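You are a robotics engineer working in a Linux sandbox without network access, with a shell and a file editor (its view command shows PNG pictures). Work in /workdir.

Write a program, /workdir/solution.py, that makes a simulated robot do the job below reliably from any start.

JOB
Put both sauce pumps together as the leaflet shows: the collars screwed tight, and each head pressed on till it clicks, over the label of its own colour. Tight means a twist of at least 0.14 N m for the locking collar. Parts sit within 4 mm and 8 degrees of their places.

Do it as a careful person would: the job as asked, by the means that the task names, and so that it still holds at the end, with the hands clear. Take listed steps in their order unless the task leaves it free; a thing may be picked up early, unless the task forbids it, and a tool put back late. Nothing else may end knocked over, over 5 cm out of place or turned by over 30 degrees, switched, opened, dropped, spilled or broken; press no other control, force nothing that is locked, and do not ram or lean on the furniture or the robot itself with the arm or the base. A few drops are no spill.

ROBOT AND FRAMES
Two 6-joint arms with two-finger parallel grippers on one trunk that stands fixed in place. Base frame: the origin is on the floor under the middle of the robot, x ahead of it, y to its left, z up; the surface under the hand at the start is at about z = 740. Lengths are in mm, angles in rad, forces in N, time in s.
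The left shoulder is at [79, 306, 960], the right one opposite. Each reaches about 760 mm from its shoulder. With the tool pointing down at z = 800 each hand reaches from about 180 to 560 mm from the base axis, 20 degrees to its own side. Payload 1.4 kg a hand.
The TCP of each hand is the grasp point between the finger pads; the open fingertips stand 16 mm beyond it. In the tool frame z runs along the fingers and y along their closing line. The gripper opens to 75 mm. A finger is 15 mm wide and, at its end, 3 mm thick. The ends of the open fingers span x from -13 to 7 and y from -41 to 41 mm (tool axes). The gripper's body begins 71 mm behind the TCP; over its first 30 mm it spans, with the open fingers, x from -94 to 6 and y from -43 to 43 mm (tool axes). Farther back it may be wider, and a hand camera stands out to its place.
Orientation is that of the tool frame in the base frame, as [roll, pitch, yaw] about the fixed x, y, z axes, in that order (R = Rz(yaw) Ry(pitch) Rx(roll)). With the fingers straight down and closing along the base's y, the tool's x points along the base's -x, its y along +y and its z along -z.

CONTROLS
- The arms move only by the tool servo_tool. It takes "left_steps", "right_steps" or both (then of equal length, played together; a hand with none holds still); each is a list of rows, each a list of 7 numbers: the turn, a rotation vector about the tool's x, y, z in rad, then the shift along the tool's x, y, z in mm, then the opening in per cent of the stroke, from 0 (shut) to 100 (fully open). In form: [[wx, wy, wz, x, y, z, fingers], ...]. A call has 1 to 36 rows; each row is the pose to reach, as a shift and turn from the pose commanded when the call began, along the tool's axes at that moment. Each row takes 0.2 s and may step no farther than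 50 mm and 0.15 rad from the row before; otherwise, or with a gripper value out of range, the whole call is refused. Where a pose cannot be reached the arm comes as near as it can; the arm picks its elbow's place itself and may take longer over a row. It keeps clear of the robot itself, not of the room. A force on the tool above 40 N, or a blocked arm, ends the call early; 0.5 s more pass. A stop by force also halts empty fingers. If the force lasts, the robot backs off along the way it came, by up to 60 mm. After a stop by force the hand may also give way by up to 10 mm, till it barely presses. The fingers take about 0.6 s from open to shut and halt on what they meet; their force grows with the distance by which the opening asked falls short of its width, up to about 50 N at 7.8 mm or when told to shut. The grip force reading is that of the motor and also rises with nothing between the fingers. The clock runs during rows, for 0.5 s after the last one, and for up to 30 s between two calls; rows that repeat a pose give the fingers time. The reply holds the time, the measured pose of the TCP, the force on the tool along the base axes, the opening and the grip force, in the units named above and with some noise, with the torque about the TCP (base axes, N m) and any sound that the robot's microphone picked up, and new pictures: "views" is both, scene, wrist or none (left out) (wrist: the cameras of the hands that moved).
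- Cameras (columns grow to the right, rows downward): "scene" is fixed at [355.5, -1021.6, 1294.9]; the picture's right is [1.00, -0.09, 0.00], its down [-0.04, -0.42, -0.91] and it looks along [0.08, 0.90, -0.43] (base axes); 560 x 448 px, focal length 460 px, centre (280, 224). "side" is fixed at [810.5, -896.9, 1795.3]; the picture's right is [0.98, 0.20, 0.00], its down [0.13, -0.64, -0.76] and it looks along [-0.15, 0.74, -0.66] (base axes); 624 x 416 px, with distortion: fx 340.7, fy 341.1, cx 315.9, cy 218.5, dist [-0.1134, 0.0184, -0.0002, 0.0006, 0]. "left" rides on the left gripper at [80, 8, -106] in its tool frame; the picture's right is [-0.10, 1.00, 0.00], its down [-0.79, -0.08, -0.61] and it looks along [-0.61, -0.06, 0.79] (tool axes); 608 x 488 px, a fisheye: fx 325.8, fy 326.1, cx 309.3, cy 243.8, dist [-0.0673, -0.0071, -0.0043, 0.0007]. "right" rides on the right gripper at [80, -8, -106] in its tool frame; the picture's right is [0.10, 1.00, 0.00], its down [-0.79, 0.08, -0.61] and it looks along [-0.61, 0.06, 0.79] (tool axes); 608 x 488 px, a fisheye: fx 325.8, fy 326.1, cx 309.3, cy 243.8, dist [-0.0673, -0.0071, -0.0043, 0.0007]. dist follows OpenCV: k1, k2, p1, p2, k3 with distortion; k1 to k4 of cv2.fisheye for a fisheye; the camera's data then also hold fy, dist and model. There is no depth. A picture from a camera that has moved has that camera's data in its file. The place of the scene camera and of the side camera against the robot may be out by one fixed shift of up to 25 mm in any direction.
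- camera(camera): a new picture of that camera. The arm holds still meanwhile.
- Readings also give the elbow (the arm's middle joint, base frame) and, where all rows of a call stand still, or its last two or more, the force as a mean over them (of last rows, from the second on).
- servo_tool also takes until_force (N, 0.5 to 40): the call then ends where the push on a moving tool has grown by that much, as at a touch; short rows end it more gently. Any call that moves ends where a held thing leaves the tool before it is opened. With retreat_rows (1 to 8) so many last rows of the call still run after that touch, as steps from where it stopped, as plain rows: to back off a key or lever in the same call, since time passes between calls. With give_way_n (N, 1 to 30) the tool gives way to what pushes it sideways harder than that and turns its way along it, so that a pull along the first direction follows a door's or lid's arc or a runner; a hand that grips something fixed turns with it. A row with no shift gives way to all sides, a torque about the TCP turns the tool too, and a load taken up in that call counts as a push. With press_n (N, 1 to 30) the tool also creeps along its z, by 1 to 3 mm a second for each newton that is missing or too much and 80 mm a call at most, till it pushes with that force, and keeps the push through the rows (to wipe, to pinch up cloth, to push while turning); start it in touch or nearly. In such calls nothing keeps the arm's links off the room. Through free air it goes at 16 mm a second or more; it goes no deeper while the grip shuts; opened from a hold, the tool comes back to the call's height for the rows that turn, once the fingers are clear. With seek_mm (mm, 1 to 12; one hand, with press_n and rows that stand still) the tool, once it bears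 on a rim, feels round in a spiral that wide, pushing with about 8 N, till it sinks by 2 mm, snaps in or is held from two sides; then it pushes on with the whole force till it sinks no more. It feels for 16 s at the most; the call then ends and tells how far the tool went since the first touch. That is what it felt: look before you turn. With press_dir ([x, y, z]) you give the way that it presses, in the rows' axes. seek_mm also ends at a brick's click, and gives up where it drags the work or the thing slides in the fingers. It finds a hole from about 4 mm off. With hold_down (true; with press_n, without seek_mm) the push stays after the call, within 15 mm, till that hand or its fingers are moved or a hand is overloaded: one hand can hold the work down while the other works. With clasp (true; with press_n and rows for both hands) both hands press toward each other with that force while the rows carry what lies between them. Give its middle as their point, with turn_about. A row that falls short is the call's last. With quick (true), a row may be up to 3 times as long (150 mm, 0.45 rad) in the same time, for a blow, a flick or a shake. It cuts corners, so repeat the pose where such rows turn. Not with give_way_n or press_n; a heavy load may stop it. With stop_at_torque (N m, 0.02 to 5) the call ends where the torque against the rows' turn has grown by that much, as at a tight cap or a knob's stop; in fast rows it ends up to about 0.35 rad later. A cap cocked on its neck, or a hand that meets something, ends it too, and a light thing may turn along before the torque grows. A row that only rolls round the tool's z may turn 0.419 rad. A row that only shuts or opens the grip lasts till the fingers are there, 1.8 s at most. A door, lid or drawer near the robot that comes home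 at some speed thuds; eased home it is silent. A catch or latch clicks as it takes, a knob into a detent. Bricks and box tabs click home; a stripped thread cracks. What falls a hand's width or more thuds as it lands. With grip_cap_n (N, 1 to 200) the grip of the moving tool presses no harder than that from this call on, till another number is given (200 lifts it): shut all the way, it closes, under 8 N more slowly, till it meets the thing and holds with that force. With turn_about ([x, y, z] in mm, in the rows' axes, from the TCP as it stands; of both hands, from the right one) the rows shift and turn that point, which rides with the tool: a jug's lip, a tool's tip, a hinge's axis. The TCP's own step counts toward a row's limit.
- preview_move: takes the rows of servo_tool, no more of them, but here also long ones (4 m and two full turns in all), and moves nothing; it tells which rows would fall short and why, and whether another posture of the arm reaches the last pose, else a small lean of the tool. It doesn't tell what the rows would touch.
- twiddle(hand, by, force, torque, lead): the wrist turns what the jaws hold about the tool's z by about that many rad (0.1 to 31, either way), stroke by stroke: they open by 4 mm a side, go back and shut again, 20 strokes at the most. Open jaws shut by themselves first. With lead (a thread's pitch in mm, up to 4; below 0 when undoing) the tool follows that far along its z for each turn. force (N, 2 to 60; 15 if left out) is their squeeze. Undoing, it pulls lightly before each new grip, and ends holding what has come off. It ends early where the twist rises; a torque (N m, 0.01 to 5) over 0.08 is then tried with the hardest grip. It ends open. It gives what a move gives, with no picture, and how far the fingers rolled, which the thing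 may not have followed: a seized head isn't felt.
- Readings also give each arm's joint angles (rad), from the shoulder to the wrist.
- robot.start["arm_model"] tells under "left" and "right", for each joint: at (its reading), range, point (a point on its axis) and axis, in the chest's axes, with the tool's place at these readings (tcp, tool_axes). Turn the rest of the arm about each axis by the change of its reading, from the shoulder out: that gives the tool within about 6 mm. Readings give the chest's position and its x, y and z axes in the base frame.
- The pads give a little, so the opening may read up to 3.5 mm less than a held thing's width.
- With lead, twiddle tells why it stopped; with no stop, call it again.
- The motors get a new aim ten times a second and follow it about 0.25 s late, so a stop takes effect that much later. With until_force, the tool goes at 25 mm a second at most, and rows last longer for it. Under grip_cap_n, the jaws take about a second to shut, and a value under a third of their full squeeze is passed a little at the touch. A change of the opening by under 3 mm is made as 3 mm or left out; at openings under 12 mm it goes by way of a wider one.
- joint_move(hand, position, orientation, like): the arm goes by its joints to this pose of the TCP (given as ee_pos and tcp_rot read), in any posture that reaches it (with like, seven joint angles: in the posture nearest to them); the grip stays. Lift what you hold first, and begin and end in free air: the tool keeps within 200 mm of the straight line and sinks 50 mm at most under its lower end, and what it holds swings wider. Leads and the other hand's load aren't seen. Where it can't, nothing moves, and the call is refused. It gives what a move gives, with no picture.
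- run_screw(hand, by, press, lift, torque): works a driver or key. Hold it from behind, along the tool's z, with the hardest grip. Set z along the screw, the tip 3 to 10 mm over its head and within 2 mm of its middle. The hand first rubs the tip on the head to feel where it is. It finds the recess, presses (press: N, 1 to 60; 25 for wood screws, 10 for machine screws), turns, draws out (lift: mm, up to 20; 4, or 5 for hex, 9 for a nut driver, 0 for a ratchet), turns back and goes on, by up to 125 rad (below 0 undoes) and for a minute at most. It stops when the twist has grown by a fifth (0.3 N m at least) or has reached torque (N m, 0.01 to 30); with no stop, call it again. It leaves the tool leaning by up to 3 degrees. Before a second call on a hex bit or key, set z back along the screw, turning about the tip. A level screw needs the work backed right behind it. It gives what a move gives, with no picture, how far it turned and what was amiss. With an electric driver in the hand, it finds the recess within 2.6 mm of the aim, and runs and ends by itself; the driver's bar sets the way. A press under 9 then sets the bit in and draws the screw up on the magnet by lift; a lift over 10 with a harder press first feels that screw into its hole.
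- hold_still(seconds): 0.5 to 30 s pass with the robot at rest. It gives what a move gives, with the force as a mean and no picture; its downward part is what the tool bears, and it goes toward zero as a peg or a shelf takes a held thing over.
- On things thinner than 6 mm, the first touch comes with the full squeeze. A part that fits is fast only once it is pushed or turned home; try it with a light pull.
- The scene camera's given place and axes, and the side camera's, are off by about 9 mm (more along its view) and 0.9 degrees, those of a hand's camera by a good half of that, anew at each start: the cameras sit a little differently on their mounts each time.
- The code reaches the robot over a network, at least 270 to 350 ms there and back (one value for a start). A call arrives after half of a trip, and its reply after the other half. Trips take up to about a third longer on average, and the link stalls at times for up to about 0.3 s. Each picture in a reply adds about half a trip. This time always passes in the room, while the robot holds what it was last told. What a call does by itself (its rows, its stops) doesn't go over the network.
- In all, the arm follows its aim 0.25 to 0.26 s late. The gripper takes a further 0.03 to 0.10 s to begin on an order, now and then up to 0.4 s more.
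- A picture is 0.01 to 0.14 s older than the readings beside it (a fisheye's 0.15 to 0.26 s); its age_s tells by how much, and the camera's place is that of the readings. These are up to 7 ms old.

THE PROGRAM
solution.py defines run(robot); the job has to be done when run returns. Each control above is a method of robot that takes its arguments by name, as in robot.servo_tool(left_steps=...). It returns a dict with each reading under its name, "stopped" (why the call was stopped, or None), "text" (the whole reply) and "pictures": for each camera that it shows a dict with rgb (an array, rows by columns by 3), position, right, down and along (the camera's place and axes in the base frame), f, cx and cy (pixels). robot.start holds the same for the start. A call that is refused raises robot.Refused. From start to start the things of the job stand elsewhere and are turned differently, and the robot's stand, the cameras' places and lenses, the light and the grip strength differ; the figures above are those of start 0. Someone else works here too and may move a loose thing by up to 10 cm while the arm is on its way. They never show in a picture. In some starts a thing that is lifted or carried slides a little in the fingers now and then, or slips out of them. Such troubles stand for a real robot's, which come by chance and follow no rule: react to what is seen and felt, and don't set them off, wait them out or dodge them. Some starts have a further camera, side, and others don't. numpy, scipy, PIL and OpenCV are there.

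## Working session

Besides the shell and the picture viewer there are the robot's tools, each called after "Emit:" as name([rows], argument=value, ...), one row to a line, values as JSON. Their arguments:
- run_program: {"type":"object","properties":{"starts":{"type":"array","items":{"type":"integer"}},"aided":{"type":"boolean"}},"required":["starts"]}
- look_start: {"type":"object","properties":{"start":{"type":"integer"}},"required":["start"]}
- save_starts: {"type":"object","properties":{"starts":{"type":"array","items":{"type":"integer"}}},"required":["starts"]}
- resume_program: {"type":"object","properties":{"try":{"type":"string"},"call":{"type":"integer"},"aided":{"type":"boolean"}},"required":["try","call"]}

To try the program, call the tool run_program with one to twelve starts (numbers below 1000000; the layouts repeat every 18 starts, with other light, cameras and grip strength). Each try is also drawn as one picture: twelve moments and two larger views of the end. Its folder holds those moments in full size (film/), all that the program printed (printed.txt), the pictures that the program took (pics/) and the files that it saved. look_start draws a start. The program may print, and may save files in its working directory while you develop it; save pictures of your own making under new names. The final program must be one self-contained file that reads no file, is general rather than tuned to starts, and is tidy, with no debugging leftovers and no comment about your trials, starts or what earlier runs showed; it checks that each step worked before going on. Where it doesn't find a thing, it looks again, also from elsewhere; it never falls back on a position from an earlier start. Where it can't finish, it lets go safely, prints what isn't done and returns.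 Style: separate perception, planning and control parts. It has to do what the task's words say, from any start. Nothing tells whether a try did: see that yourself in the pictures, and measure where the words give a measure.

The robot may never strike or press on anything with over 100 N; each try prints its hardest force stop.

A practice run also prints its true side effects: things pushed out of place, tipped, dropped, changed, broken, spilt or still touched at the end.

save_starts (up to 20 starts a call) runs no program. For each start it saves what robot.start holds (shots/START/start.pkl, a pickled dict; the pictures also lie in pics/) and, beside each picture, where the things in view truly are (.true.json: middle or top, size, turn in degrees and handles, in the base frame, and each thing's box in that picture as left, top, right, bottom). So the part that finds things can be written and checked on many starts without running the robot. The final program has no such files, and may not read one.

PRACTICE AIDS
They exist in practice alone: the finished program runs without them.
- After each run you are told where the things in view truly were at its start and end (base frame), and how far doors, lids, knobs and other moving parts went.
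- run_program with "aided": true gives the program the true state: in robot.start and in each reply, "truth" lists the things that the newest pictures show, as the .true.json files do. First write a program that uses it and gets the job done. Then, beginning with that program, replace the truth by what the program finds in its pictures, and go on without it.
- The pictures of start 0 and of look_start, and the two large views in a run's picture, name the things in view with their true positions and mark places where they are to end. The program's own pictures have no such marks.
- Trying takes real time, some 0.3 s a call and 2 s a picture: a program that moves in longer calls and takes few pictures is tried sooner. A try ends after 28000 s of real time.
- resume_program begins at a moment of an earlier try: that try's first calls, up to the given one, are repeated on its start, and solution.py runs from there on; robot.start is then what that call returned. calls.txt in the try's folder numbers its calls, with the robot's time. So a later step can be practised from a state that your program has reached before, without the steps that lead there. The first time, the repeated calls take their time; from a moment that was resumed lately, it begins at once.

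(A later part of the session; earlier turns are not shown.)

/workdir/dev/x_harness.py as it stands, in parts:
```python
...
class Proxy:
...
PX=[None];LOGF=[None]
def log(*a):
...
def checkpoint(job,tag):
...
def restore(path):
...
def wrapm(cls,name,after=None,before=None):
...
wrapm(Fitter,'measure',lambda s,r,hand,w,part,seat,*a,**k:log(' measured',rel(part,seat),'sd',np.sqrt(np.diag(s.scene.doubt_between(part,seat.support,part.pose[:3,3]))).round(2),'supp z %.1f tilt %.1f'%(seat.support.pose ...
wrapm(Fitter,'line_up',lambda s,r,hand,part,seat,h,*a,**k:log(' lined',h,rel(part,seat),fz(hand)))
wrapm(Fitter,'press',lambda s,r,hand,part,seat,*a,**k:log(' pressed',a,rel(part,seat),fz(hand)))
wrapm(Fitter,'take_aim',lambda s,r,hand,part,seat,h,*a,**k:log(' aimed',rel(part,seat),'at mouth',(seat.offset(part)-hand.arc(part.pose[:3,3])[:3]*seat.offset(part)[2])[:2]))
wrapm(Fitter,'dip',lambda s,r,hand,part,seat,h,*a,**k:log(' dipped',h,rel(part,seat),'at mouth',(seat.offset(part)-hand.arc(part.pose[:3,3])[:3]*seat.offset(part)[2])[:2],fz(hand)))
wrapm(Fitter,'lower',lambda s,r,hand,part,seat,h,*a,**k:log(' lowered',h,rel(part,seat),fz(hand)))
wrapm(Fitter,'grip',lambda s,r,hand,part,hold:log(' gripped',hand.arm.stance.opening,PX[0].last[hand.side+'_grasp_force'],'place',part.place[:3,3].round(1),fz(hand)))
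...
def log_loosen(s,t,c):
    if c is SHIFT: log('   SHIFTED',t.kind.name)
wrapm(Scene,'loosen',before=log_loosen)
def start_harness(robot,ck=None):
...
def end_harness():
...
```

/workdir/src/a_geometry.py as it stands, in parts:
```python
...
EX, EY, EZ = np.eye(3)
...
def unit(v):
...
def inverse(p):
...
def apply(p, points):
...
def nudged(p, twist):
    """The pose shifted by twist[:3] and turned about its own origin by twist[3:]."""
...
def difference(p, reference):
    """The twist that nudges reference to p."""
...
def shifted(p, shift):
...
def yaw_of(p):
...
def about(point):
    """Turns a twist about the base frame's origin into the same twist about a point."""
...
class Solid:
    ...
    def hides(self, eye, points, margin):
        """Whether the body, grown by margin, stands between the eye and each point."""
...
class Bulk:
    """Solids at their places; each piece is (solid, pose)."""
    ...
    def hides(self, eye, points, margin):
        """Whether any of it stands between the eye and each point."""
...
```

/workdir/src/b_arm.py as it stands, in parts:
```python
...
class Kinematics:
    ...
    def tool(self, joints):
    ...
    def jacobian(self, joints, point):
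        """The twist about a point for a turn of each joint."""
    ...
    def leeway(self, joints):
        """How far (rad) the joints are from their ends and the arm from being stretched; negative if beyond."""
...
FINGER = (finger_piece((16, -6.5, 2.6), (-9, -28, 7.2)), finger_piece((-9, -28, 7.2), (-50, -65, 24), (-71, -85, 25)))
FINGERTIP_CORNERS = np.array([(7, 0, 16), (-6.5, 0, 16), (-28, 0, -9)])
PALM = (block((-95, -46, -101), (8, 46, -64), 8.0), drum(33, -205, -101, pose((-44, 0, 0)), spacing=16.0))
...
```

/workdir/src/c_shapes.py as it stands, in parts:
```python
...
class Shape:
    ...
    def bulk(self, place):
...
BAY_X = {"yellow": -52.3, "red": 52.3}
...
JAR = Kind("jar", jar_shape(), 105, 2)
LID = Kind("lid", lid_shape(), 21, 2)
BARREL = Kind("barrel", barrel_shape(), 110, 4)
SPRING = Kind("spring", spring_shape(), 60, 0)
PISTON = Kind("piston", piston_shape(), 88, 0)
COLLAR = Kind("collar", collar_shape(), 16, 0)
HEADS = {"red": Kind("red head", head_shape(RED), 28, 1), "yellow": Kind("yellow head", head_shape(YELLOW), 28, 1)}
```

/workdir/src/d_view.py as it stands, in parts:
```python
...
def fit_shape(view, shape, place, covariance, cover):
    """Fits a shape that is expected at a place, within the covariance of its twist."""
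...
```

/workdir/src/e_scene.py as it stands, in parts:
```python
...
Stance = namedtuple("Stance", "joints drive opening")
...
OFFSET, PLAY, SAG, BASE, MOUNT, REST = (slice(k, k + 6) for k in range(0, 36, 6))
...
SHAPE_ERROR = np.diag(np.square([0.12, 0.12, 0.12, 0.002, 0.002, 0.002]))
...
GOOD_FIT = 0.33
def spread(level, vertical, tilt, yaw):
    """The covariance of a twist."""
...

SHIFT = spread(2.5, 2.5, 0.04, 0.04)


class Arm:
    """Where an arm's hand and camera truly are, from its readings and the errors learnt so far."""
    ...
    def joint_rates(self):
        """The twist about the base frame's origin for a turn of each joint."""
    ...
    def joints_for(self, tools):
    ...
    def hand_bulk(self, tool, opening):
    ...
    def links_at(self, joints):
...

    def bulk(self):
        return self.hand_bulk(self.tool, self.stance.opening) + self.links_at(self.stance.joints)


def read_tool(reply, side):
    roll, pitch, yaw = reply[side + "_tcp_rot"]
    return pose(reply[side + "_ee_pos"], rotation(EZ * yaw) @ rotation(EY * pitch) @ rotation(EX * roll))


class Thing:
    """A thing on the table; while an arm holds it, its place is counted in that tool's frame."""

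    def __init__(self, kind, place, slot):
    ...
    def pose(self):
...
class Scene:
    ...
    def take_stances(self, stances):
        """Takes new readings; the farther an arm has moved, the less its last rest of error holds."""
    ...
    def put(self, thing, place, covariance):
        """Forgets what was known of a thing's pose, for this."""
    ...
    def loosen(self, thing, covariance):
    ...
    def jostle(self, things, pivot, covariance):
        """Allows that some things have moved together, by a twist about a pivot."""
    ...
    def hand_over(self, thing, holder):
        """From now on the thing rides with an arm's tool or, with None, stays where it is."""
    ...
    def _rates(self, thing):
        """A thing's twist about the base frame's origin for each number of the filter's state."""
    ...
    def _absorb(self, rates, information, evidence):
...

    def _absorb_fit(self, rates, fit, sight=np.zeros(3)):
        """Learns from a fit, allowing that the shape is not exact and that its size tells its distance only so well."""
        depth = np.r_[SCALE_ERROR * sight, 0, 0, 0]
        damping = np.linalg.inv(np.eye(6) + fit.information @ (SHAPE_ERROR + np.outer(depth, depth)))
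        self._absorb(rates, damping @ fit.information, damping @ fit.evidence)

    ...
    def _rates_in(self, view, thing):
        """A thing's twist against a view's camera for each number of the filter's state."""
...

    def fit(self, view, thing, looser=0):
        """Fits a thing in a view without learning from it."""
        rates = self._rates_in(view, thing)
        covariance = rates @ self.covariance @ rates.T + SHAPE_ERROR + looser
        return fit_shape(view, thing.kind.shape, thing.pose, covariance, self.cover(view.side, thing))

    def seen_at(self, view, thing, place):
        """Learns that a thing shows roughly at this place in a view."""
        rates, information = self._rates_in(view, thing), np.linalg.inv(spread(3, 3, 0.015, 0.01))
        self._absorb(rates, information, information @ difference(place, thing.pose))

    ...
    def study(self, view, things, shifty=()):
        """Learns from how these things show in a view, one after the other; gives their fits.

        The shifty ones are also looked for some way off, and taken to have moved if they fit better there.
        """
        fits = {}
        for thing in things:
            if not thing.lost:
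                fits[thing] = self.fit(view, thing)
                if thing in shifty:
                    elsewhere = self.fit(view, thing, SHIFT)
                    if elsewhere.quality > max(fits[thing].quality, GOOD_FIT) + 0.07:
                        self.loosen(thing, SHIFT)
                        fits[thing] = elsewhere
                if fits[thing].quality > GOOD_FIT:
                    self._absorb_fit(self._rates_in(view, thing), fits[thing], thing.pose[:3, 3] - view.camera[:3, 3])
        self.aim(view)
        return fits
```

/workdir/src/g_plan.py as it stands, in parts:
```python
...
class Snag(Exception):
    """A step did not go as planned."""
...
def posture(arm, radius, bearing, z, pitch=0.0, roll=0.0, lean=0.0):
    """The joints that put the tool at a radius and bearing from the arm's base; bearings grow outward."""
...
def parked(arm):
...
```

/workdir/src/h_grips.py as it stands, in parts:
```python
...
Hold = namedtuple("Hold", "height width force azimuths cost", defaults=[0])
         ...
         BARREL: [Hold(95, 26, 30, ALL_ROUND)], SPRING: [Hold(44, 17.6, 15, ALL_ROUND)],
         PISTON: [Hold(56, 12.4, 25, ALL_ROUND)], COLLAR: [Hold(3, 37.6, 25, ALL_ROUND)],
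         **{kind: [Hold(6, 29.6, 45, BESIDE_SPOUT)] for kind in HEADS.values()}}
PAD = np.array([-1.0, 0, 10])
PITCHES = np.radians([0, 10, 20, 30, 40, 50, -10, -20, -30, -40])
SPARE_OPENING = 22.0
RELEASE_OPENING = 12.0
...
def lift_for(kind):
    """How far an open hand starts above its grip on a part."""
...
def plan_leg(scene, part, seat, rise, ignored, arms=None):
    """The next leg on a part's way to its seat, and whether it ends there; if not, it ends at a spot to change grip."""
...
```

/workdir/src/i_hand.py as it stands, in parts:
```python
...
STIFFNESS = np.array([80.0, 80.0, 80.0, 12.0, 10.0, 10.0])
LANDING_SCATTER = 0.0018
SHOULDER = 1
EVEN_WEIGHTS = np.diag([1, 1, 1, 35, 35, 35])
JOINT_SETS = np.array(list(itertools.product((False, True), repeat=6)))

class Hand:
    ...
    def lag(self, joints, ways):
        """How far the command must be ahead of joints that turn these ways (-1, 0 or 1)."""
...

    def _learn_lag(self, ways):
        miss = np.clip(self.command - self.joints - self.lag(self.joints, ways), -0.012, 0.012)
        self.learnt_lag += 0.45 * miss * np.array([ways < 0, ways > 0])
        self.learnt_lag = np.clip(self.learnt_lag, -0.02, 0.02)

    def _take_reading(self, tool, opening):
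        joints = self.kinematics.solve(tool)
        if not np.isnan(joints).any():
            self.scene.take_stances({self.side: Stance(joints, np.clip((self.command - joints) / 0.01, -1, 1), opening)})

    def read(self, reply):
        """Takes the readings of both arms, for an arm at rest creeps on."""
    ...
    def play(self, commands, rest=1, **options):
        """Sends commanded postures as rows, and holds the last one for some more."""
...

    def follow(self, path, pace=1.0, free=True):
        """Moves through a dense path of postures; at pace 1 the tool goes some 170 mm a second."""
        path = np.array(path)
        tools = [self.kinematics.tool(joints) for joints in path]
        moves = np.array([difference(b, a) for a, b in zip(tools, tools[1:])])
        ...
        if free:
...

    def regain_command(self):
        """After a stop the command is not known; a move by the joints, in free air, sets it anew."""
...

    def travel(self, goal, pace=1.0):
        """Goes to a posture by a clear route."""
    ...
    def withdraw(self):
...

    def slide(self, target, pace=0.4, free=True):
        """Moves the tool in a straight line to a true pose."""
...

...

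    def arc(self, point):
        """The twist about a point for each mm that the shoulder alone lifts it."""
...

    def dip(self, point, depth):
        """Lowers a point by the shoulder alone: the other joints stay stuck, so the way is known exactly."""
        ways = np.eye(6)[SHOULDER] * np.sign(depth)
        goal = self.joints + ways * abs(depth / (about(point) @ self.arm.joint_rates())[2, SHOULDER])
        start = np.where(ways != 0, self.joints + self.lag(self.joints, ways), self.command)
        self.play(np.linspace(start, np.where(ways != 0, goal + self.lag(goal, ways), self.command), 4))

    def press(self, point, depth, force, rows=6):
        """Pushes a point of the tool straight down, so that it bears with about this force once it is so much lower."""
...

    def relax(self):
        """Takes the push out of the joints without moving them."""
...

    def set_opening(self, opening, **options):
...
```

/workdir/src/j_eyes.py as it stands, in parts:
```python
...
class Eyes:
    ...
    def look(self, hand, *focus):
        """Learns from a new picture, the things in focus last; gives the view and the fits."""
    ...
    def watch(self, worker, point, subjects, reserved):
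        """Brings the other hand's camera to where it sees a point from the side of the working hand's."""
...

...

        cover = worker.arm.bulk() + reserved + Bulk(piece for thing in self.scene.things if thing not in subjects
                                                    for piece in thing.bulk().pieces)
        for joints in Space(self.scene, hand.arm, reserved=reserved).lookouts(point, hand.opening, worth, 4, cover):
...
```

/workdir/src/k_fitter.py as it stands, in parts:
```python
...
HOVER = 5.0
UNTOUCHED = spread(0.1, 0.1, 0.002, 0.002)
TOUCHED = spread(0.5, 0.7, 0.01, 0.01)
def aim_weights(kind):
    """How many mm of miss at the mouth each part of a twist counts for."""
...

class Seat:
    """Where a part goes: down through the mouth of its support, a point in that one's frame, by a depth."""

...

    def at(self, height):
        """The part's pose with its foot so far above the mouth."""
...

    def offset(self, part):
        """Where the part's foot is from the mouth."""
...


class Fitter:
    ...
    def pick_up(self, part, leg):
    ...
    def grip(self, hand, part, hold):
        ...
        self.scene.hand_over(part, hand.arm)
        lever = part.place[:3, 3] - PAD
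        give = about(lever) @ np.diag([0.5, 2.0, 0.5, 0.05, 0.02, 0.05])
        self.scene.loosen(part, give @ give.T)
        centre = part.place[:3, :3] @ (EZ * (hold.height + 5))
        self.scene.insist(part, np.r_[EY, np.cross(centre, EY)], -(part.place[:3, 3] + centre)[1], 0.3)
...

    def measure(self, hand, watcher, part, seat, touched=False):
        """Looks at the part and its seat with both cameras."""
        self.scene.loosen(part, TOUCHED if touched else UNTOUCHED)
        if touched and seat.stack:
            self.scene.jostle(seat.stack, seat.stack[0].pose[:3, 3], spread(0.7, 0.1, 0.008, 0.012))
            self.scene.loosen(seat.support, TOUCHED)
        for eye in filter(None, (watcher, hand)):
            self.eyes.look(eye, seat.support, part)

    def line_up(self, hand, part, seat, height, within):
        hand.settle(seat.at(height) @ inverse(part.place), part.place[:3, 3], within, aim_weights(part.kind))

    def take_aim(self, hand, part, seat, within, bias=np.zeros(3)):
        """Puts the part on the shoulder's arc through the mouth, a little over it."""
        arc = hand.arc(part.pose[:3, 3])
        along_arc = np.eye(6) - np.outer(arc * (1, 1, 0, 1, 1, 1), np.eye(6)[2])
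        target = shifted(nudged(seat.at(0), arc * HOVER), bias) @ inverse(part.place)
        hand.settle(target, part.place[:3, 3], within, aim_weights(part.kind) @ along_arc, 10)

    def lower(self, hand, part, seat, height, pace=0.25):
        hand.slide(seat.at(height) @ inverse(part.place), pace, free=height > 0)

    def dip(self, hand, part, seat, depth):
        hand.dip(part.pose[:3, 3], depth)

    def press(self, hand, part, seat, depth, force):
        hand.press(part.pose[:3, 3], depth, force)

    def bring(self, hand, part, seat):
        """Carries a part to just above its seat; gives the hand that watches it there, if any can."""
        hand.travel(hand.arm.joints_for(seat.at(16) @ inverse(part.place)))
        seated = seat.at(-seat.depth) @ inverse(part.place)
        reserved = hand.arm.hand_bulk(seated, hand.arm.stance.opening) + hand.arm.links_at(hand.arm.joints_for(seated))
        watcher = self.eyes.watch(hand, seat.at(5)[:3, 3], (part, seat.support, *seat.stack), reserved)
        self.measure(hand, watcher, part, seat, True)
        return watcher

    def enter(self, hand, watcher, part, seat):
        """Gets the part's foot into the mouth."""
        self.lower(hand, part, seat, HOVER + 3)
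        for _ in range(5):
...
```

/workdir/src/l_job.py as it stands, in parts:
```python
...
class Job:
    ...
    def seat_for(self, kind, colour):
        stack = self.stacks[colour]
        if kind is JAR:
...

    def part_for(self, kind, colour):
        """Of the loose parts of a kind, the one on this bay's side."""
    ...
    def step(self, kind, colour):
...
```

View /workdir/v/a.jpg

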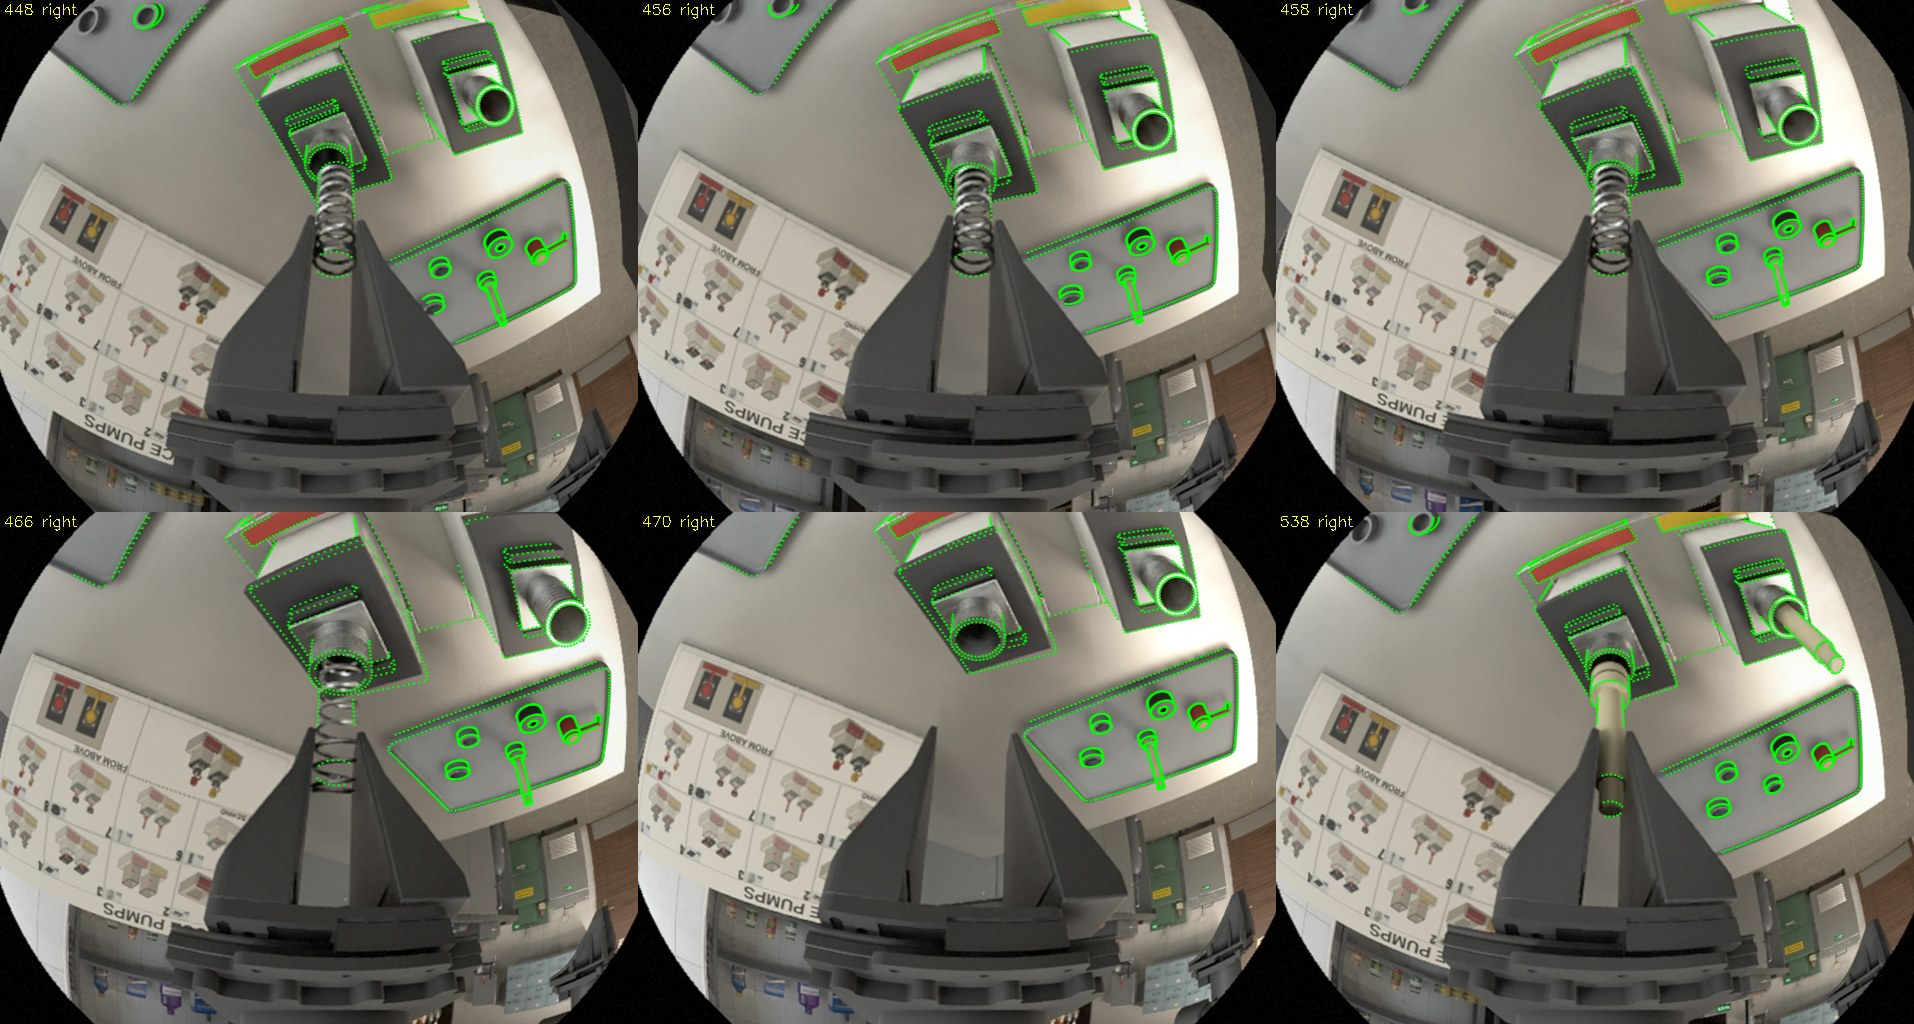

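```bash
cd /workdir; export OMP_NUM_THREADS=1 OPENBLAS_NUM_THREADS=1; cat > dev/lib3.py <<'E'
exec(open('/workdir/dev/lib2.py').read())
exec(open('/workdir/dev/x_harness.py').read())
LOGF[0]=sys.stdout
class Dummy: start=None;Refused=Exception
PX[0]=Proxy(Dummy)
def setarm(hand,q,opening=None):
    hand.scene.take_stances({hand.side:Stance(q,np.zeros(6),hand.arm.stance.opening if opening is None else opening)});hand.command=q.copy()
E
cat > dev/t29.py <<'E'
exec(open('/workdir/dev/lib3.py').read())
job=restore('/workdir/runs/016_start0/ck_433.pkl');sc=job.scene
for h in job.hands.values(): setarm(h,parked(h.arm))
part=job.part_for(SPRING,'red');seat=job.seat_for(SPRING,'red')
leg,_=plan_leg(sc,part,seat.at(-seat.depth),seat.depth+16,seat.stack);hand=job.hands[leg.arm.side]
seat.turn+=yaw_of(leg.goal)-yaw_of(seat.at(0))
setarm(hand,hand.arm.joints_for(part.pose@leg.grip),17);sc.hand_over(part,hand.arm)
setarm(hand,hand.arm.joints_for(seat.at(16)@inverse(part.place)))
seated = seat.at(-seat.depth) @ inverse(part.place)
reserved = hand.arm.hand_bulk(seated, hand.arm.stance.opening) + hand.arm.links_at(hand.arm.joints_for(seated))
point=seat.at(5)[:3,3];w=hand.partner
cover = hand.arm.bulk() + reserved + Bulk(piece for thing in sc.things if thing not in (part,*seat.stack) for piece in thing.bulk().pieces)
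eyes=point+200*unit(np.random.default_rng(0).normal(size=(2000,3)));eyes=eyes[eyes[:,2]>point[2]+20]
print('hidden share',cover.hides(point,eyes,7).mean(), [ (n,b.hides(point,eyes,7).mean()) for n,b in (('arm',hand.arm.bulk()),('res',reserved))])
E
python dev/t29.py
```

```text
hidden share 0.9603960396039604 [('arm', np.float64(0.12101210121012101)), ('res', np.float64(0.9603960396039604))]
```

```bash
cd /workdir; cat > dev/ed.py <<'E'
def sub(f,a,b,n=1):
    s=open(f).read();assert a in s,(f,a);open(f,'w').write(s.replace(a,b,n))
def between(f,a,b,new):
    s=open(f).read();i=s.index(a);k=s.index(b,i) if b else len(s);open(f,'w').write(s[:i]+new+s[k:])
E
python - <<'E'
exec(open('dev/ed.py').read())
f='src/e_scene.py'
sub(f,'''SHIFT = spread(2.5, 2.5, 0.04, 0.04)


''','')
sub(f,'''    def bulk(self):
        return self.kind.shape.bulk(self.pose)
''','''    def bulk(self):
        return self.kind.shape.bulk(self.pose)

    def give(self, *amounts):
        """The covariance of the held thing's twist, if it gives by such amounts (tool axes) between the pads."""
        root = about(self.place[:3, 3] - PAD) * amounts
        return root @ root.T

    def slack(self):
        """How the thing may have moved unnoticed."""
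        return self.give(2.5, 0.2, 2.5, 0.005, 0.06, 0.02) if self.holder else spread(2.5, 2.5, 0.04, 0.04)
''')
between(f,'    def _absorb_fit(','    def _absorb_fit(','''    def relate(self, thing, other, place, noise):
        """Takes it as known, within the noise of each part of a twist, that the thing has this pose against the other."""
        rates = about(thing.pose[:3, 3]) @ (self._rates(thing) - self._rates(other))
        information = np.diag(np.array(noise, float) ** -2)
        self._absorb(rates, information, information @ difference(place, thing.pose))

''')
between(f,'    def fit(self, view','    def seen_at','''    def fit(self, view, thing, looser=np.zeros((6, 6))):
        """Fits a thing in a view without learning from it."""
        rates = self._rates_in(view, thing)
        covariance = rates @ self.covariance @ rates.T + rates[:, thing.slot] @ looser @ rates[:, thing.slot].T
        return fit_shape(view, thing.kind.shape, thing.pose, covariance + SHAPE_ERROR, self.cover(view.side, thing))

''')
between(f,'                if thing in shifty:','                if fits[thing].quality > GOOD_FIT','''                if thing in shifty and fits[thing].quality < 0.75:
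                    elsewhere = self.fit(view, thing, thing.slack())
                    if (elsewhere.quality - max(fits[thing].quality, GOOD_FIT) - 0.04) * elsewhere.extent > 5:
                        self.loosen(thing, thing.slack())
                        fits[thing] = elsewhere
''')
sub('src/h_grips.py','PAD = np.array([-1.0, 0, 10])\n','')
sub('src/b_arm.py','FINGERTIP_CORNERS =','PAD = np.array([-1.0, 0, 10])\nFINGERTIP_CORNERS =')
sub('src/h_grips.py','PISTON: [Hold(56, 12.4','PISTON: [Hold(60, 12.1')
sub('src/j_eyes.py','cover = worker.arm.bulk() + reserved + Bulk(piece for thing in self.scene.things if thing not in subjects\n                                                    for','cover = worker.arm.bulk() + Bulk(piece for thing in self.scene.things if thing not in subjects\n                                         for')

f='src/i_hand.py'
sub(f,'LANDING_SCATTER = 0.0018\n','')
sub(f,'JOINT_SETS = np.array(list(itertools.product((False, True), repeat=6)))','RUN_UPS = np.array(list(itertools.product((-1.5, -1, 1, 1.5), repeat=6))) * (0.014, 0.02, 0.02, 0.025, 0.025, 0.022)')
between(f,'    def _learn_lag','    def _take_reading','''    def _learn_lag(self, ways, shortfall, gain):
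        self.learnt_lag += gain * np.clip(shortfall, -0.02, 0.02) * np.array([ways < 0, ways > 0])
        self.learnt_lag = np.clip(self.learnt_lag, -0.025, 0.025)

''')
between(f,'    def follow(','    def regain_command','''    def effort(self, joints, force, point):
        """How much farther to command the joints for a point of the tool (in its frame) to bear down with a force."""
        place = apply(self.kinematics.tool(joints), point)
        return -force / 1000 * self.kinematics.jacobian(joints, place)[2] / STIFFNESS

    def follow(self, path, pace=1.0, force=None, point=PAD, **options):
        """Moves through a dense path of postures; at pace 1 the tool goes some 170 mm a second.

        With a force, or two for its beginning and end, the move is in touch and bears down so hard at a point.
        """
        path = np.array(path)
        tools = [self.kinematics.tool(joints) for joints in path]
        moves = np.array([difference(b, a) for a, b in zip(tools, tools[1:])])
        rows = np.maximum(np.linalg.norm(moves[:, :3], axis=1) / 34, np.abs(np.diff(path, axis=0)).max(1) / 0.1) / pace
        rows = np.r_[0, np.cumsum(rows + 1e-6)]
        times = np.linspace(0, 1, 3 + int(1.25 * rows[-1]))
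        times = rows[-1] * (times - 0.1 * np.sin(2 * np.pi * times))
        path = np.array([np.interp(times, rows, angles) for angles in path.T]).T
        ways, turned, commands = np.zeros(6), path[0], []
        for joints in path[1:]:
            moving = np.abs(joints - turned) > 0.002
            ways, turned = np.where(moving, np.sign(joints - turned), ways), np.where(moving, joints, turned)
            commands.append(joints + self.lag(joints, ways))
        if force is None:
            reply = self.play(commands, rest=2, **options)
            self._learn_lag(ways, np.clip(path[-1] - self.joints, -0.012, 0.012), 0.45)
            return reply
        first, last = np.broadcast_to(force, 2)
        commands = [command + self.effort(joints, first, point) for command, joints in zip(commands, path[1:])]
        rise = np.linspace(0, last - first, 1 + int(np.ceil(abs(last - first) / 2.5)))[1:]
        return self.play(commands + [commands[-1] + self.effort(path[-1], more, point) for more in rise], rest=2, **options)

''')
between(f,'    def slide(','    def arc(','''    def trace(self, tools, pace, force=None, point=PAD, **options):
        """Moves the tool through a dense row of true poses, the first of which is its own."""
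        path = self.arm.joints_for(np.array(tools))
        path = path[:np.r_[self.kinematics.leeway(path[1:]) > -0.12, False].argmin() + 1]
        if len(path) < 2 or np.isnan(path).any():
            raise Snag(f"the {self.side} arm cannot reach there")
        return self.follow(path - path[0] + self.joints, pace, force, point, **options)

    def slide(self, target, pace=0.4, force=None, point=PAD):
        """Moves the tool in a straight line to a true pose."""
        twist = difference(target, self.arm.tool)
        shares = np.linspace(0, 1, 2 + int(max(np.linalg.norm(twist[:3]) / 4, np.linalg.norm(twist[3:]) / 0.03)))
        return self.trace([nudged(self.arm.tool, twist * share) for share in shares], pace, force, point)

    def miss(self, target, point):
        """The twist about a point of the tool (in its frame) that would bring the tool to a pose."""
        return about(self.arm.tool[:3, :3] @ point) @ difference(target, self.arm.tool)

    def run_up(self, point):
        """Turns of all joints, none of them small, that together bring a point of the tool nearly straight down."""
        twists = RUN_UPS @ (about(apply(self.arm.tool, point)) @ self.arm.joint_rates()).T
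        costs = (((twists + (0, 0, 9, 0, 0, 0)) * (1, 1, 0.5, 30, 30, 20)) ** 2).sum(1)
        return RUN_UPS[np.where(RUN_UPS[:, SHOULDER] > 0, costs, np.inf).argmin()]

    def land(self, target, run_up):
        """Backs off and comes to a pose again, for only joints that are under way stop where they should."""
        goal = self.joints + self.arm.errors[PLAY] * self.arm.stance.drive
        goal = goal + self.arm.joints_for(target) - self.arm.joints_for(self.arm.tool)
        if not self.kinematics.leeway(goal) > -0.12:
            raise Snag(f"the {self.side} arm cannot reach there")
        ways = np.sign(run_up)
        end = goal + self.lag(goal, ways) - self.arm.errors[PLAY] * ways
        self.play([*[goal - run_up + self.lag(goal, -ways)] * 3, *np.linspace(end - run_up, end, 5)[1:], end, end,
                   goal + self.lag(goal, 0 * ways)], rest=0)
        return goal - self.joints

    def settle(self, target, point, within, weights=EVEN_WEIGHTS, tries=5):
        """Lands anew till the weighted miss at a point of the tool (in its frame) is within so many mm."""
        run_up = self.run_up(point)
        for _ in range(tries):
            if np.linalg.norm(weights @ self.miss(target, point)) < within:
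                break
            shortfall = self.land(target, run_up)
            if np.linalg.norm(weights @ self.miss(target, point)) > within / 2:
                self._learn_lag(np.sign(run_up), shortfall, 0.8)

''')
between(f,'    def dip(','    def relax','''    def dip(self, point, depth):
        """Lowers a point by the shoulder alone: the other joints stay stuck, so the way is known exactly."""
        ways = np.eye(6)[SHOULDER] * np.sign(depth)
        turn = ways * abs(depth / (about(point) @ self.arm.joint_rates())[2, SHOULDER])
        start = self.joints + self.lag(self.joints, ways)
        self.play(np.linspace(start, start + turn, 4))

''')

f='src/k_fitter.py'
between(f,'        lever = part.place','        centre =','''        self.scene.loosen(part, part.give(0.5, 2.0, 0.5, 0.05, 0.02, 0.05))
''')
between(f,'    def measure(',None,'''    def measure(self, hand, watcher, part, seat, touched=False):
        """Looks at the part and its seat with both cameras."""
        self.scene.loosen(part, TOUCHED if touched else UNTOUCHED)
        if touched and seat.stack:
            self.scene.jostle(seat.stack, seat.stack[0].pose[:3, 3], spread(0.7, 0.05, 0.004, 0.012))
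            self.scene.loosen(seat.support, seat.fitting.wobble)
        for eye in filter(None, (watcher, hand)):
            self.eyes.look(eye, seat.support, part)

    def take_aim(self, hand, part, seat, within):
        """Puts the part on the shoulder's arc through the mouth, a little over it."""
        arc = hand.arc(part.pose[:3, 3])
        along_arc = np.eye(6) - np.outer(arc * (1, 1, 0, 1, 1, 1), np.eye(6)[2])
        target = nudged(seat.at(0), arc * HOVER) @ inverse(part.place)
        hand.settle(target, part.place[:3, 3], within, aim_weights(part.kind) @ along_arc)

    def lower(self, hand, part, seat, height, force=None):
        return hand.slide(seat.at(height) @ inverse(part.place), 0.25, force, part.place[:3, 3])

    def dip(self, hand, part, seat, depth):
        hand.dip(part.pose[:3, 3], depth)

    def bring(self, hand, part, seat):
        """Carries a part to just above its seat; gives the hand that watches it there, if any can."""
        hand.travel(hand.arm.joints_for(seat.at(seat.fitting.clear) @ inverse(part.place)))
        seated = seat.at(-seat.depth) @ inverse(part.place)
        reserved = hand.arm.hand_bulk(seated, hand.arm.stance.opening) + hand.arm.links_at(hand.arm.joints_for(seated))
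        watcher = self.eyes.watch(hand, seat.at(5)[:3, 3], (part, seat.support, *seat.stack), reserved)
        self.measure(hand, watcher, part, seat, True)
        return watcher

    def enter(self, hand, watcher, part, seat):
        """Gets the part's foot into the mouth."""
        for _ in range(5):
            self.take_aim(hand, part, seat, 2.0)
            self.measure(hand, watcher, part, seat)
            self.take_aim(hand, part, seat, 0.6)
            self.dip(hand, part, seat, seat.offset(part)[2] + 8)
            reached = seat.offset(part)[2]
            self.measure(hand, watcher, part, seat, True)
            if max(reached, seat.offset(part)[2]) < -2.8:
                return
            self.dip(hand, part, seat, seat.offset(part)[2] - HOVER)
        raise Snag(f"the {part.kind.name} does not go in")

    def push_home(self, hand, watcher, part, seat):
        """Takes a part that has entered down to its seat, harder each time that it falls short."""
        if seat.depth > 20:
            self.lower(hand, part, seat, 12 - seat.depth, 0)
            self.measure(hand, watcher, part, seat, True)
        for force in seat.fitting.forces:
            self.lower(hand, part, seat, -seat.depth, (0, force))
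            self.measure(hand, watcher, part, seat, True)
            if seat.offset(part)[2] < seat.fitting.short - seat.depth:
                return
        raise Snag(f"the {part.kind.name} does not go home")

    def let_go(self, hand, part, hold):
        hand.relax()
        self.scene.hand_over(part, None)
        hand.set_opening(hold.width + RELEASE_OPENING)
        hand.slide(shifted(hand.arm.tool, EZ * lift_for(part.kind)))
        self.scene.loosen(part, spread(1.0, 1.5, 0.015, 0.02))

    def set_in(self, part, seat):
        leg, _ = plan_leg(self.scene, part, seat.at(-seat.depth), seat.depth + seat.fitting.clear, seat.stack)
        hand = self.hands[leg.arm.side]
        seat.turn += yaw_of(leg.goal) - yaw_of(seat.at(0))
        self.pick_up(part, leg)
        watcher = self.bring(hand, part, seat)
        self.enter(hand, watcher, part, seat)
        return hand, watcher, leg

    def install(self, part, seat):
        hand, watcher, leg = self.set_in(part, seat)
        self.push_home(hand, watcher, part, seat)
        self.let_go(hand, part, leg.hold)
        if part.kind is SPRING:
            self.scene.put(part, seat.at(-104), spread(0.5, 0.5, 0.001, 0.001))
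        self.measure(hand, watcher, part, seat, True)
        if watcher:
            watcher.withdraw()
''')
between(f,'class Seat:','    def at(','''# How a part goes in: into which of the parts before it, through a mouth how high on that one, how deep, from how far
# above it is brought, with which pushes in turn, how far short still counts as home, and how loose its support is.
Fitting = namedtuple("Fitting", "support mouth depth clear forces short wobble")
FIRM, SHAKY = spread(0.2, 0.2, 0.003, 0.006), spread(0.3, 1.0, 0.015, 0.001)
FITTINGS = {JAR: Fitting(None, 50, 44, 16, (3, 6), 2.5, FIRM), LID: Fitting(JAR, 105, 6, 16, (6, 12), 1.3, 0 * FIRM),
            BARREL: Fitting(LID, 14, 80, 16, (4, 8), 2.0, FIRM), SPRING: Fitting(BARREL, 110, 36, 16, (0, 2), 10, FIRM),
            PISTON: Fitting(BARREL, 110, 44, 16, (2, 6, 10), 2.0, FIRM), COLLAR: Fitting(PISTON, 75, 31, 29, (3, 6), 2.5, SHAKY),
            **{kind: Fitting(PISTON, 88, 11, 16, (8, 16, 25), 1.5, SHAKY) for kind in HEADS.values()}}


class Seat:
    """Where a part goes: down through the mouth of its support."""

    def __init__(self, kind, colour, stand, stack):
        self.fitting, self.stack = FITTINGS[kind], list(stack)
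        self.support = next((part for part in stack if part.kind is self.fitting.support), stand)
        self.mouth = np.array([BAY_X[colour] * (self.support is stand), 0, self.fitting.mouth])
        self.depth, self.turn = self.fitting.depth, 0.0

''')
between('src/l_job.py','        stack = self.stacks[colour]','    def part_for','''        return Seat(kind, colour, self.eyes.stand, self.stacks[colour])

''')
f='dev/x_harness.py'
s=open(f).read()
s='\n'.join(l for l in s.split('\n') if not l.startswith(("wrapm(Fitter,'line_up'","wrapm(Fitter,'press'")))
s=s.replace("if c is SHIFT:","if np.array_equal(c,t.slack()):").replace("log(' lowered',h,","log(' lowered',h,a,")
open(f,'w').write(s)
E
python - <<'E'
exec(open('/workdir/dev/lib3.py').read())
job=restore('/workdir/runs/016_start0/ck_433.pkl');h=job.hands['left'];setarm(h,posture(h.arm,400,-.6,880,.1))
r=h.run_up(PAD);print(r*1e3,about(apply(h.arm.tool,PAD))@h.arm.joint_rates()@r,h.arc(h.arm.tool[:3,3]),h.kinematics.range,h.effort(h.joints,10,PAD)*1e3,(about(apply(h.arm.tool,PAD))@h.arm.joint_rates())[2])
E
cat > dev/x_a.py <<'E'
def run(robot):
    job=start_harness(robot,'/workdir/runs/013_start0/ck_95.pkl')
    try:
        for kind in (LID,BARREL,SPRING,PISTON):
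            for c in ('yellow','red'):
                job.step(kind,c);checkpoint(job,kind.name+c)
        part=job.part_for(COLLAR,'yellow');seat=job.seat_for(COLLAR,'yellow')
        hand,watcher,leg=job.fitter.set_in(part,seat);job.tmp=(part,seat,hand,watcher,leg);checkpoint(job,'collar entered')
        job.fitter.push_home(hand,watcher,part,seat);checkpoint(job,'collar down')
    except Exception:
        log(traceback.format_exc());checkpoint(job,'fail')
    end_harness()
E
dev/build.sh dev/x_harness.py dev/x_a.py
```

```text
[-14.   20.   20.  -25.  -37.5 -22. ] [ -1.12   1.03 -12.4   -0.02   0.03  -0.01] [ 0.16 -0.13  1.   -0.   -0.   -0.  ] [[-2.58  3.02]
 [-1.54  2.06]
 [ 0.03  3.05]
 [-1.54  1.54]
 [ 0.03  3.11]
 [-2.06  2.06]] [  0.    47.75  28.63 -14.79   0.05  -0.01] [  -5.91 -386.93 -234.05   12.66   -7.78    1.75]
2132 solution.py
```

Emit:
resume_program(try="013_start0", call=95)

```text
start 0: the program ran to its end; ended at 310 s after 55 calls; force stops 0; side effects: pumps lid mustard is still touched; picture: runs/019_start0/film.png
truly, at the start (base frame, mm): sauce pump stand middle [361.0, -27.0, 765.0], turned -18.0 degrees; sauce jar middle [498.0, 384.0, 796.0], turned -98.0 degrees; jar lid middle [350.0, 403.0, 754.0], turned -98.0 degrees; pump barrel middle [502.0, 300.0, 799.0], turned -98.0 degrees; pump spring middle [453.0, 233.0, 774.0], turned -98.0 degrees; pump piston middle [408.0, 313.0, 788.0], turned -98.0 degrees; sauce jar middle [506.0, -378.0, 796.0], turned 88.0 degrees; jar lid middle [336.0, -351.0, 754.0], turned 16.0 degrees; pump barrel middle [299.0, -495.0, 795.0], turned 175.0 degrees; pump spring middle [463.0, -240.0, 774.0], turned -90.0 degrees; pump piston middle [408.0, -313.0, 788.0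], turned -90.0 degrees; locking collar middle [364.0, 250.0, 752.0], turned -8.0 degrees; yellow pump head middle [384.0, -502.0, 754.0], turned 60.0 degrees; locking collar middle [373.0, -245.0, 752.0], turned 0.0 degrees; red pump head middle [295.0, 310.0, 758.0], turned -98.0 degrees; left sauce pump tray middle [405.0, 326.0, 749.0], turned -98.0 degrees
truly, at the end (base frame, mm): sauce pump stand middle [361.0, -27.0, 765.0], turned -18.0 degrees; sauce jar middle [312.0, -12.0, 798.0], turned 162.0 degrees; jar lid middle [310.0, -15.0, 866.0], turned 161.0 degrees; pump barrel middle [502.0, 300.0, 799.0], turned -98.0 degrees; pump spring middle [453.0, 233.0, 774.0], turned -98.0 degrees; pump piston middle [408.0, 313.0, 788.0], turned -98.0 degrees; sauce jar middle [411.0, -44.0, 798.0], turned 162.0 degrees; jar lid middle [336.0, -351.0, 754.0], turned 16.0 degrees; pump barrel middle [299.0, -495.0, 795.0], turned 175.0 degrees; pump spring middle [463.0, -240.0, 774.0], turned -90.0 degrees; pump piston middle [408.0, -313.0, 788.0], turned -90.0 degrees; yellow pump head middle [384.0, -502.0, 754.0], turned 60.0 degrees; locking collar middle [373.0, -245.0, 752.0], turned 0.0 degrees; right sauce pump tray middle [403.0, -325.0, 749.0], turned -90.0 degrees; red staff t-shirt middle [438.0, -637.0, 784.0], its own corners (two of the hem, then the upper outer ends) [[429.0, -543.0, 744.0], [457.0, -647.0, 742.0], [308.0, -556.0, 752.0], [497.0, -567.0, 741.0]], the middle of its top edge [405.0, -748.0, 745.0], 12% lying open; left sauce pump tray middle [405.0, 326.0, 749.0], turned -98.0 degrees
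```

```bash
cd /workdir; grep -v '  look' runs/019_start0/log.txt | sed 's/np.float64//g; s/  */ /g' | cut -c1-150
```

```text
 95 PICK lid left at [350. 399. 744.] pitch -0 cost 0.7 h 7
 104 gripped 57.5 24.1 place [-0.7 0. 21.5] F [-0.1 1.2 4. ] M [ 0.03 -0.1 0.02]
 108 measured off [-1.1 -0.6 12.8] rot [0.7 0.5 0.4] sd [0.47 0.45 0.71] supp z 746.6 tilt 0.5
 109 aimed off [-0.5 -1.1 3.6] rot [-0.6 -0. 0.2] at mouth [-1.01 -0.19]
 110 measured off [-0.6 -1.5 4. ] rot [-0.7 -0. 0.1] sd [0.35 0.38 0.62] supp z 746.6 tilt 0.6
 115 aimed off [ 0.6 -1.2 5.3] rot [-0.6 -0.5 0. ] at mouth [-0.17 0.1 ]
 116 dipped 13.34 off [-0.4 0. -0.7] rot [0.1 0. 0. ] at mouth [-0.31 -0.16] F [-1.1 3.6 3.4] M [-0.16 -0.02 -0.02]
 117 measured off [-0.7 -0.6 -0.5] rot [-0.2 0.1 -0.1] sd [0.44 0.45 0.67] supp z 746.6 tilt 0.7
 118 dipped -5.52 off [-0.4 1.1 -0.7] rot [-0.4 0. 0.1] at mouth [-0.27 0.93] F [ 0.3 -0.4 -1.9] M [-0.02 -0.01 0.01]
 118 aimed off [-0.4 1.1 -0.7] rot [-0.4 0. 0.1] at mouth [-0.27 0.93]
 119 measured off [-0.6 -0.8 -0.4] rot [-0.4 0. -0. ] sd [0.36 0.38 0.6 ] supp z 746.6 tilt 0.7
 124 aimed off [ 0.5 -1.6 4.6] rot [-0.8 -0.3 -0.1] at mouth [-0.11 -0.48]
 125 dipped 12.61 off [ 0.8 0.3 -0.9] rot [-0.1 0.2 0.1] at mouth [0.96 0.08] F [-0.1 -0.1 3.7] M [-0.12 -0.02 0.02]
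 126 measured off [ 0.8 -1. -0.5] rot [-0.3 0.4 0.2] sd [0.46 0.45 0.66] supp z 746.6 tilt 0.7
 127 dipped -5.49 off [ 0.9 -0.3 1. ] rot [-0.5 0.1 0.2] at mouth [ 0.76 -0.05] F [ 2. -1.2 -1. ] M [ 0.01 -0.01 0.03]
 127 aimed off [ 0.9 -0.3 1. ] rot [-0.5 0.1 0.2] at mouth [ 0.76 -0.05]
 128 measured off [ 1.2 -1.7 1.2] rot [-0.7 0.1 0.1] sd [0.36 0.37 0.59] supp z 746.6 tilt 0.6
 130 aimed off [ 0.7 -1.3 5.9] rot [-0.5 -0.6 -0.2] at mouth [-0.13 0.13]
 131 dipped 13.86 off [ 0.9 -0.4 -0.8] rot [ 0.2 -0.1 -0.1] at mouth [ 1.03 -0.61] F [-1.9 4.2 2.4] M [-0.2 -0.05 -0.01]
 132 measured off [-0.5 -4.1 0.1] rot [ 0.1 0.2 -0.7] sd [0.35 0.4 0.65] supp z 746.6 tilt 0.3
 133 dipped -4.87 off [ 0.1 -4.4 0.8] rot [-0.3 0. -0.6] at mouth [ 0.02 -4.21] F [ 0. 0.4 -2.1] M [-0.01 0.02 -0.01]
 134 aimed off [ 0.5 -1.5 3.9] rot [-0.5 -0.1 0.2] at mouth [-0.05 -0.56]
 135 measured off [ 1.1 -2.9 4.2] rot [-0.6 -0.1 0.2] sd [0.29 0.34 0.58] supp z 746.5 tilt 0.2
 140 aimed off [ 0.7 -1.2 6.5] rot [-1. -0.5 -0.1] at mouth [-0.2 0.33]
 141 dipped 14.55 off [-0.2 0.8 -0.8] rot [-0.1 0.3 -0. ] at mouth [-0.08 0.57] F [-1.1 1.7 3.8] M [-0.18 0. 0.02]
 142 SHIFTED jar
 142 measured off [ 1. 0.1 -2.2] rot [-0.5 0.3 0.1] sd [0.44 0.54 1.54] supp z 748.4 tilt 0.7
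 143 dipped -7.19 off [ 1.3 1. -1.5] rot [-0.7 0.1 0.2] at mouth [1.5 0.61] F [ 0.7 0. -2.3] M [-0.01 -0.01 0.01]
 144 aimed off [ 1.7 -0.7 4.7] rot [-0.6 -0.5 -0.1] at mouth [1.07 0.45]
 145 measured off [ 1.8 -2.7 4.2] rot [-0.7 -0.5 -0.1] sd [0.36 0.43 1.27] supp z 749.4 tilt 0.7
 147 aimed off [ 1.2 -1.4 5.7] rot [-0.8 -0.4 0.1] at mouth [ 0.41 -0.09]
 148 dipped 13.7 off [-0.6 -0.2 -2.6] rot [0.4 0.2 0. ] at mouth [-0.24 -0.85] F [-1. 2.1 2.2] M [-0.11 0.01 0.01]
 149 measured off [-0.5 -1.5 -3.3] rot [0.1 0.4 0. ] sd [0.4 0.45 1.21] supp z 749.9 tilt 0.7
 150 dipped -8.29 off [-0.1 -0.9 0.2] rot [-0.4 0.1 0.1] at mouth [-0.17 -0.81] F [ 1. 0.1 -1.5] M [-0.01 -0.04 -0.02]
 150 Traceback (most recent call last):
 File "solution.py", line 2126, in run
 job.step(kind,c);checkpoint(job,kind.name+c)
 ~~~~~~~~^^^^^^^^
 File "solution.py", line 2049, in step
 self.fitter.install(part, self.seat_for(kind, colour))
 ~~~~~~~~~~~~~~~~~~~^^^^^^^^^^^^^^^^^^^^^^^^^^^^^^^^^^^
 File "solution.py", line 2012, in install
 hand, watcher, leg = self.set_in(part, seat)
 ~~~~~~~~~~~^^^^^^^^^^^^
 File "solution.py", line 2008, in set_in
 self.enter(hand, watcher, part, seat)
 ~~~~~~~~~~^^^^^^^^^^^^^^^^^^^^^^^^^^^
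 File "solution.py", line 1981, in enter
 raise Snag(f"the {part.kind.name} does not go in")
<run_path>.Snag: the lid does not go in

 150 CHECKPOINT fail t 309.5
```

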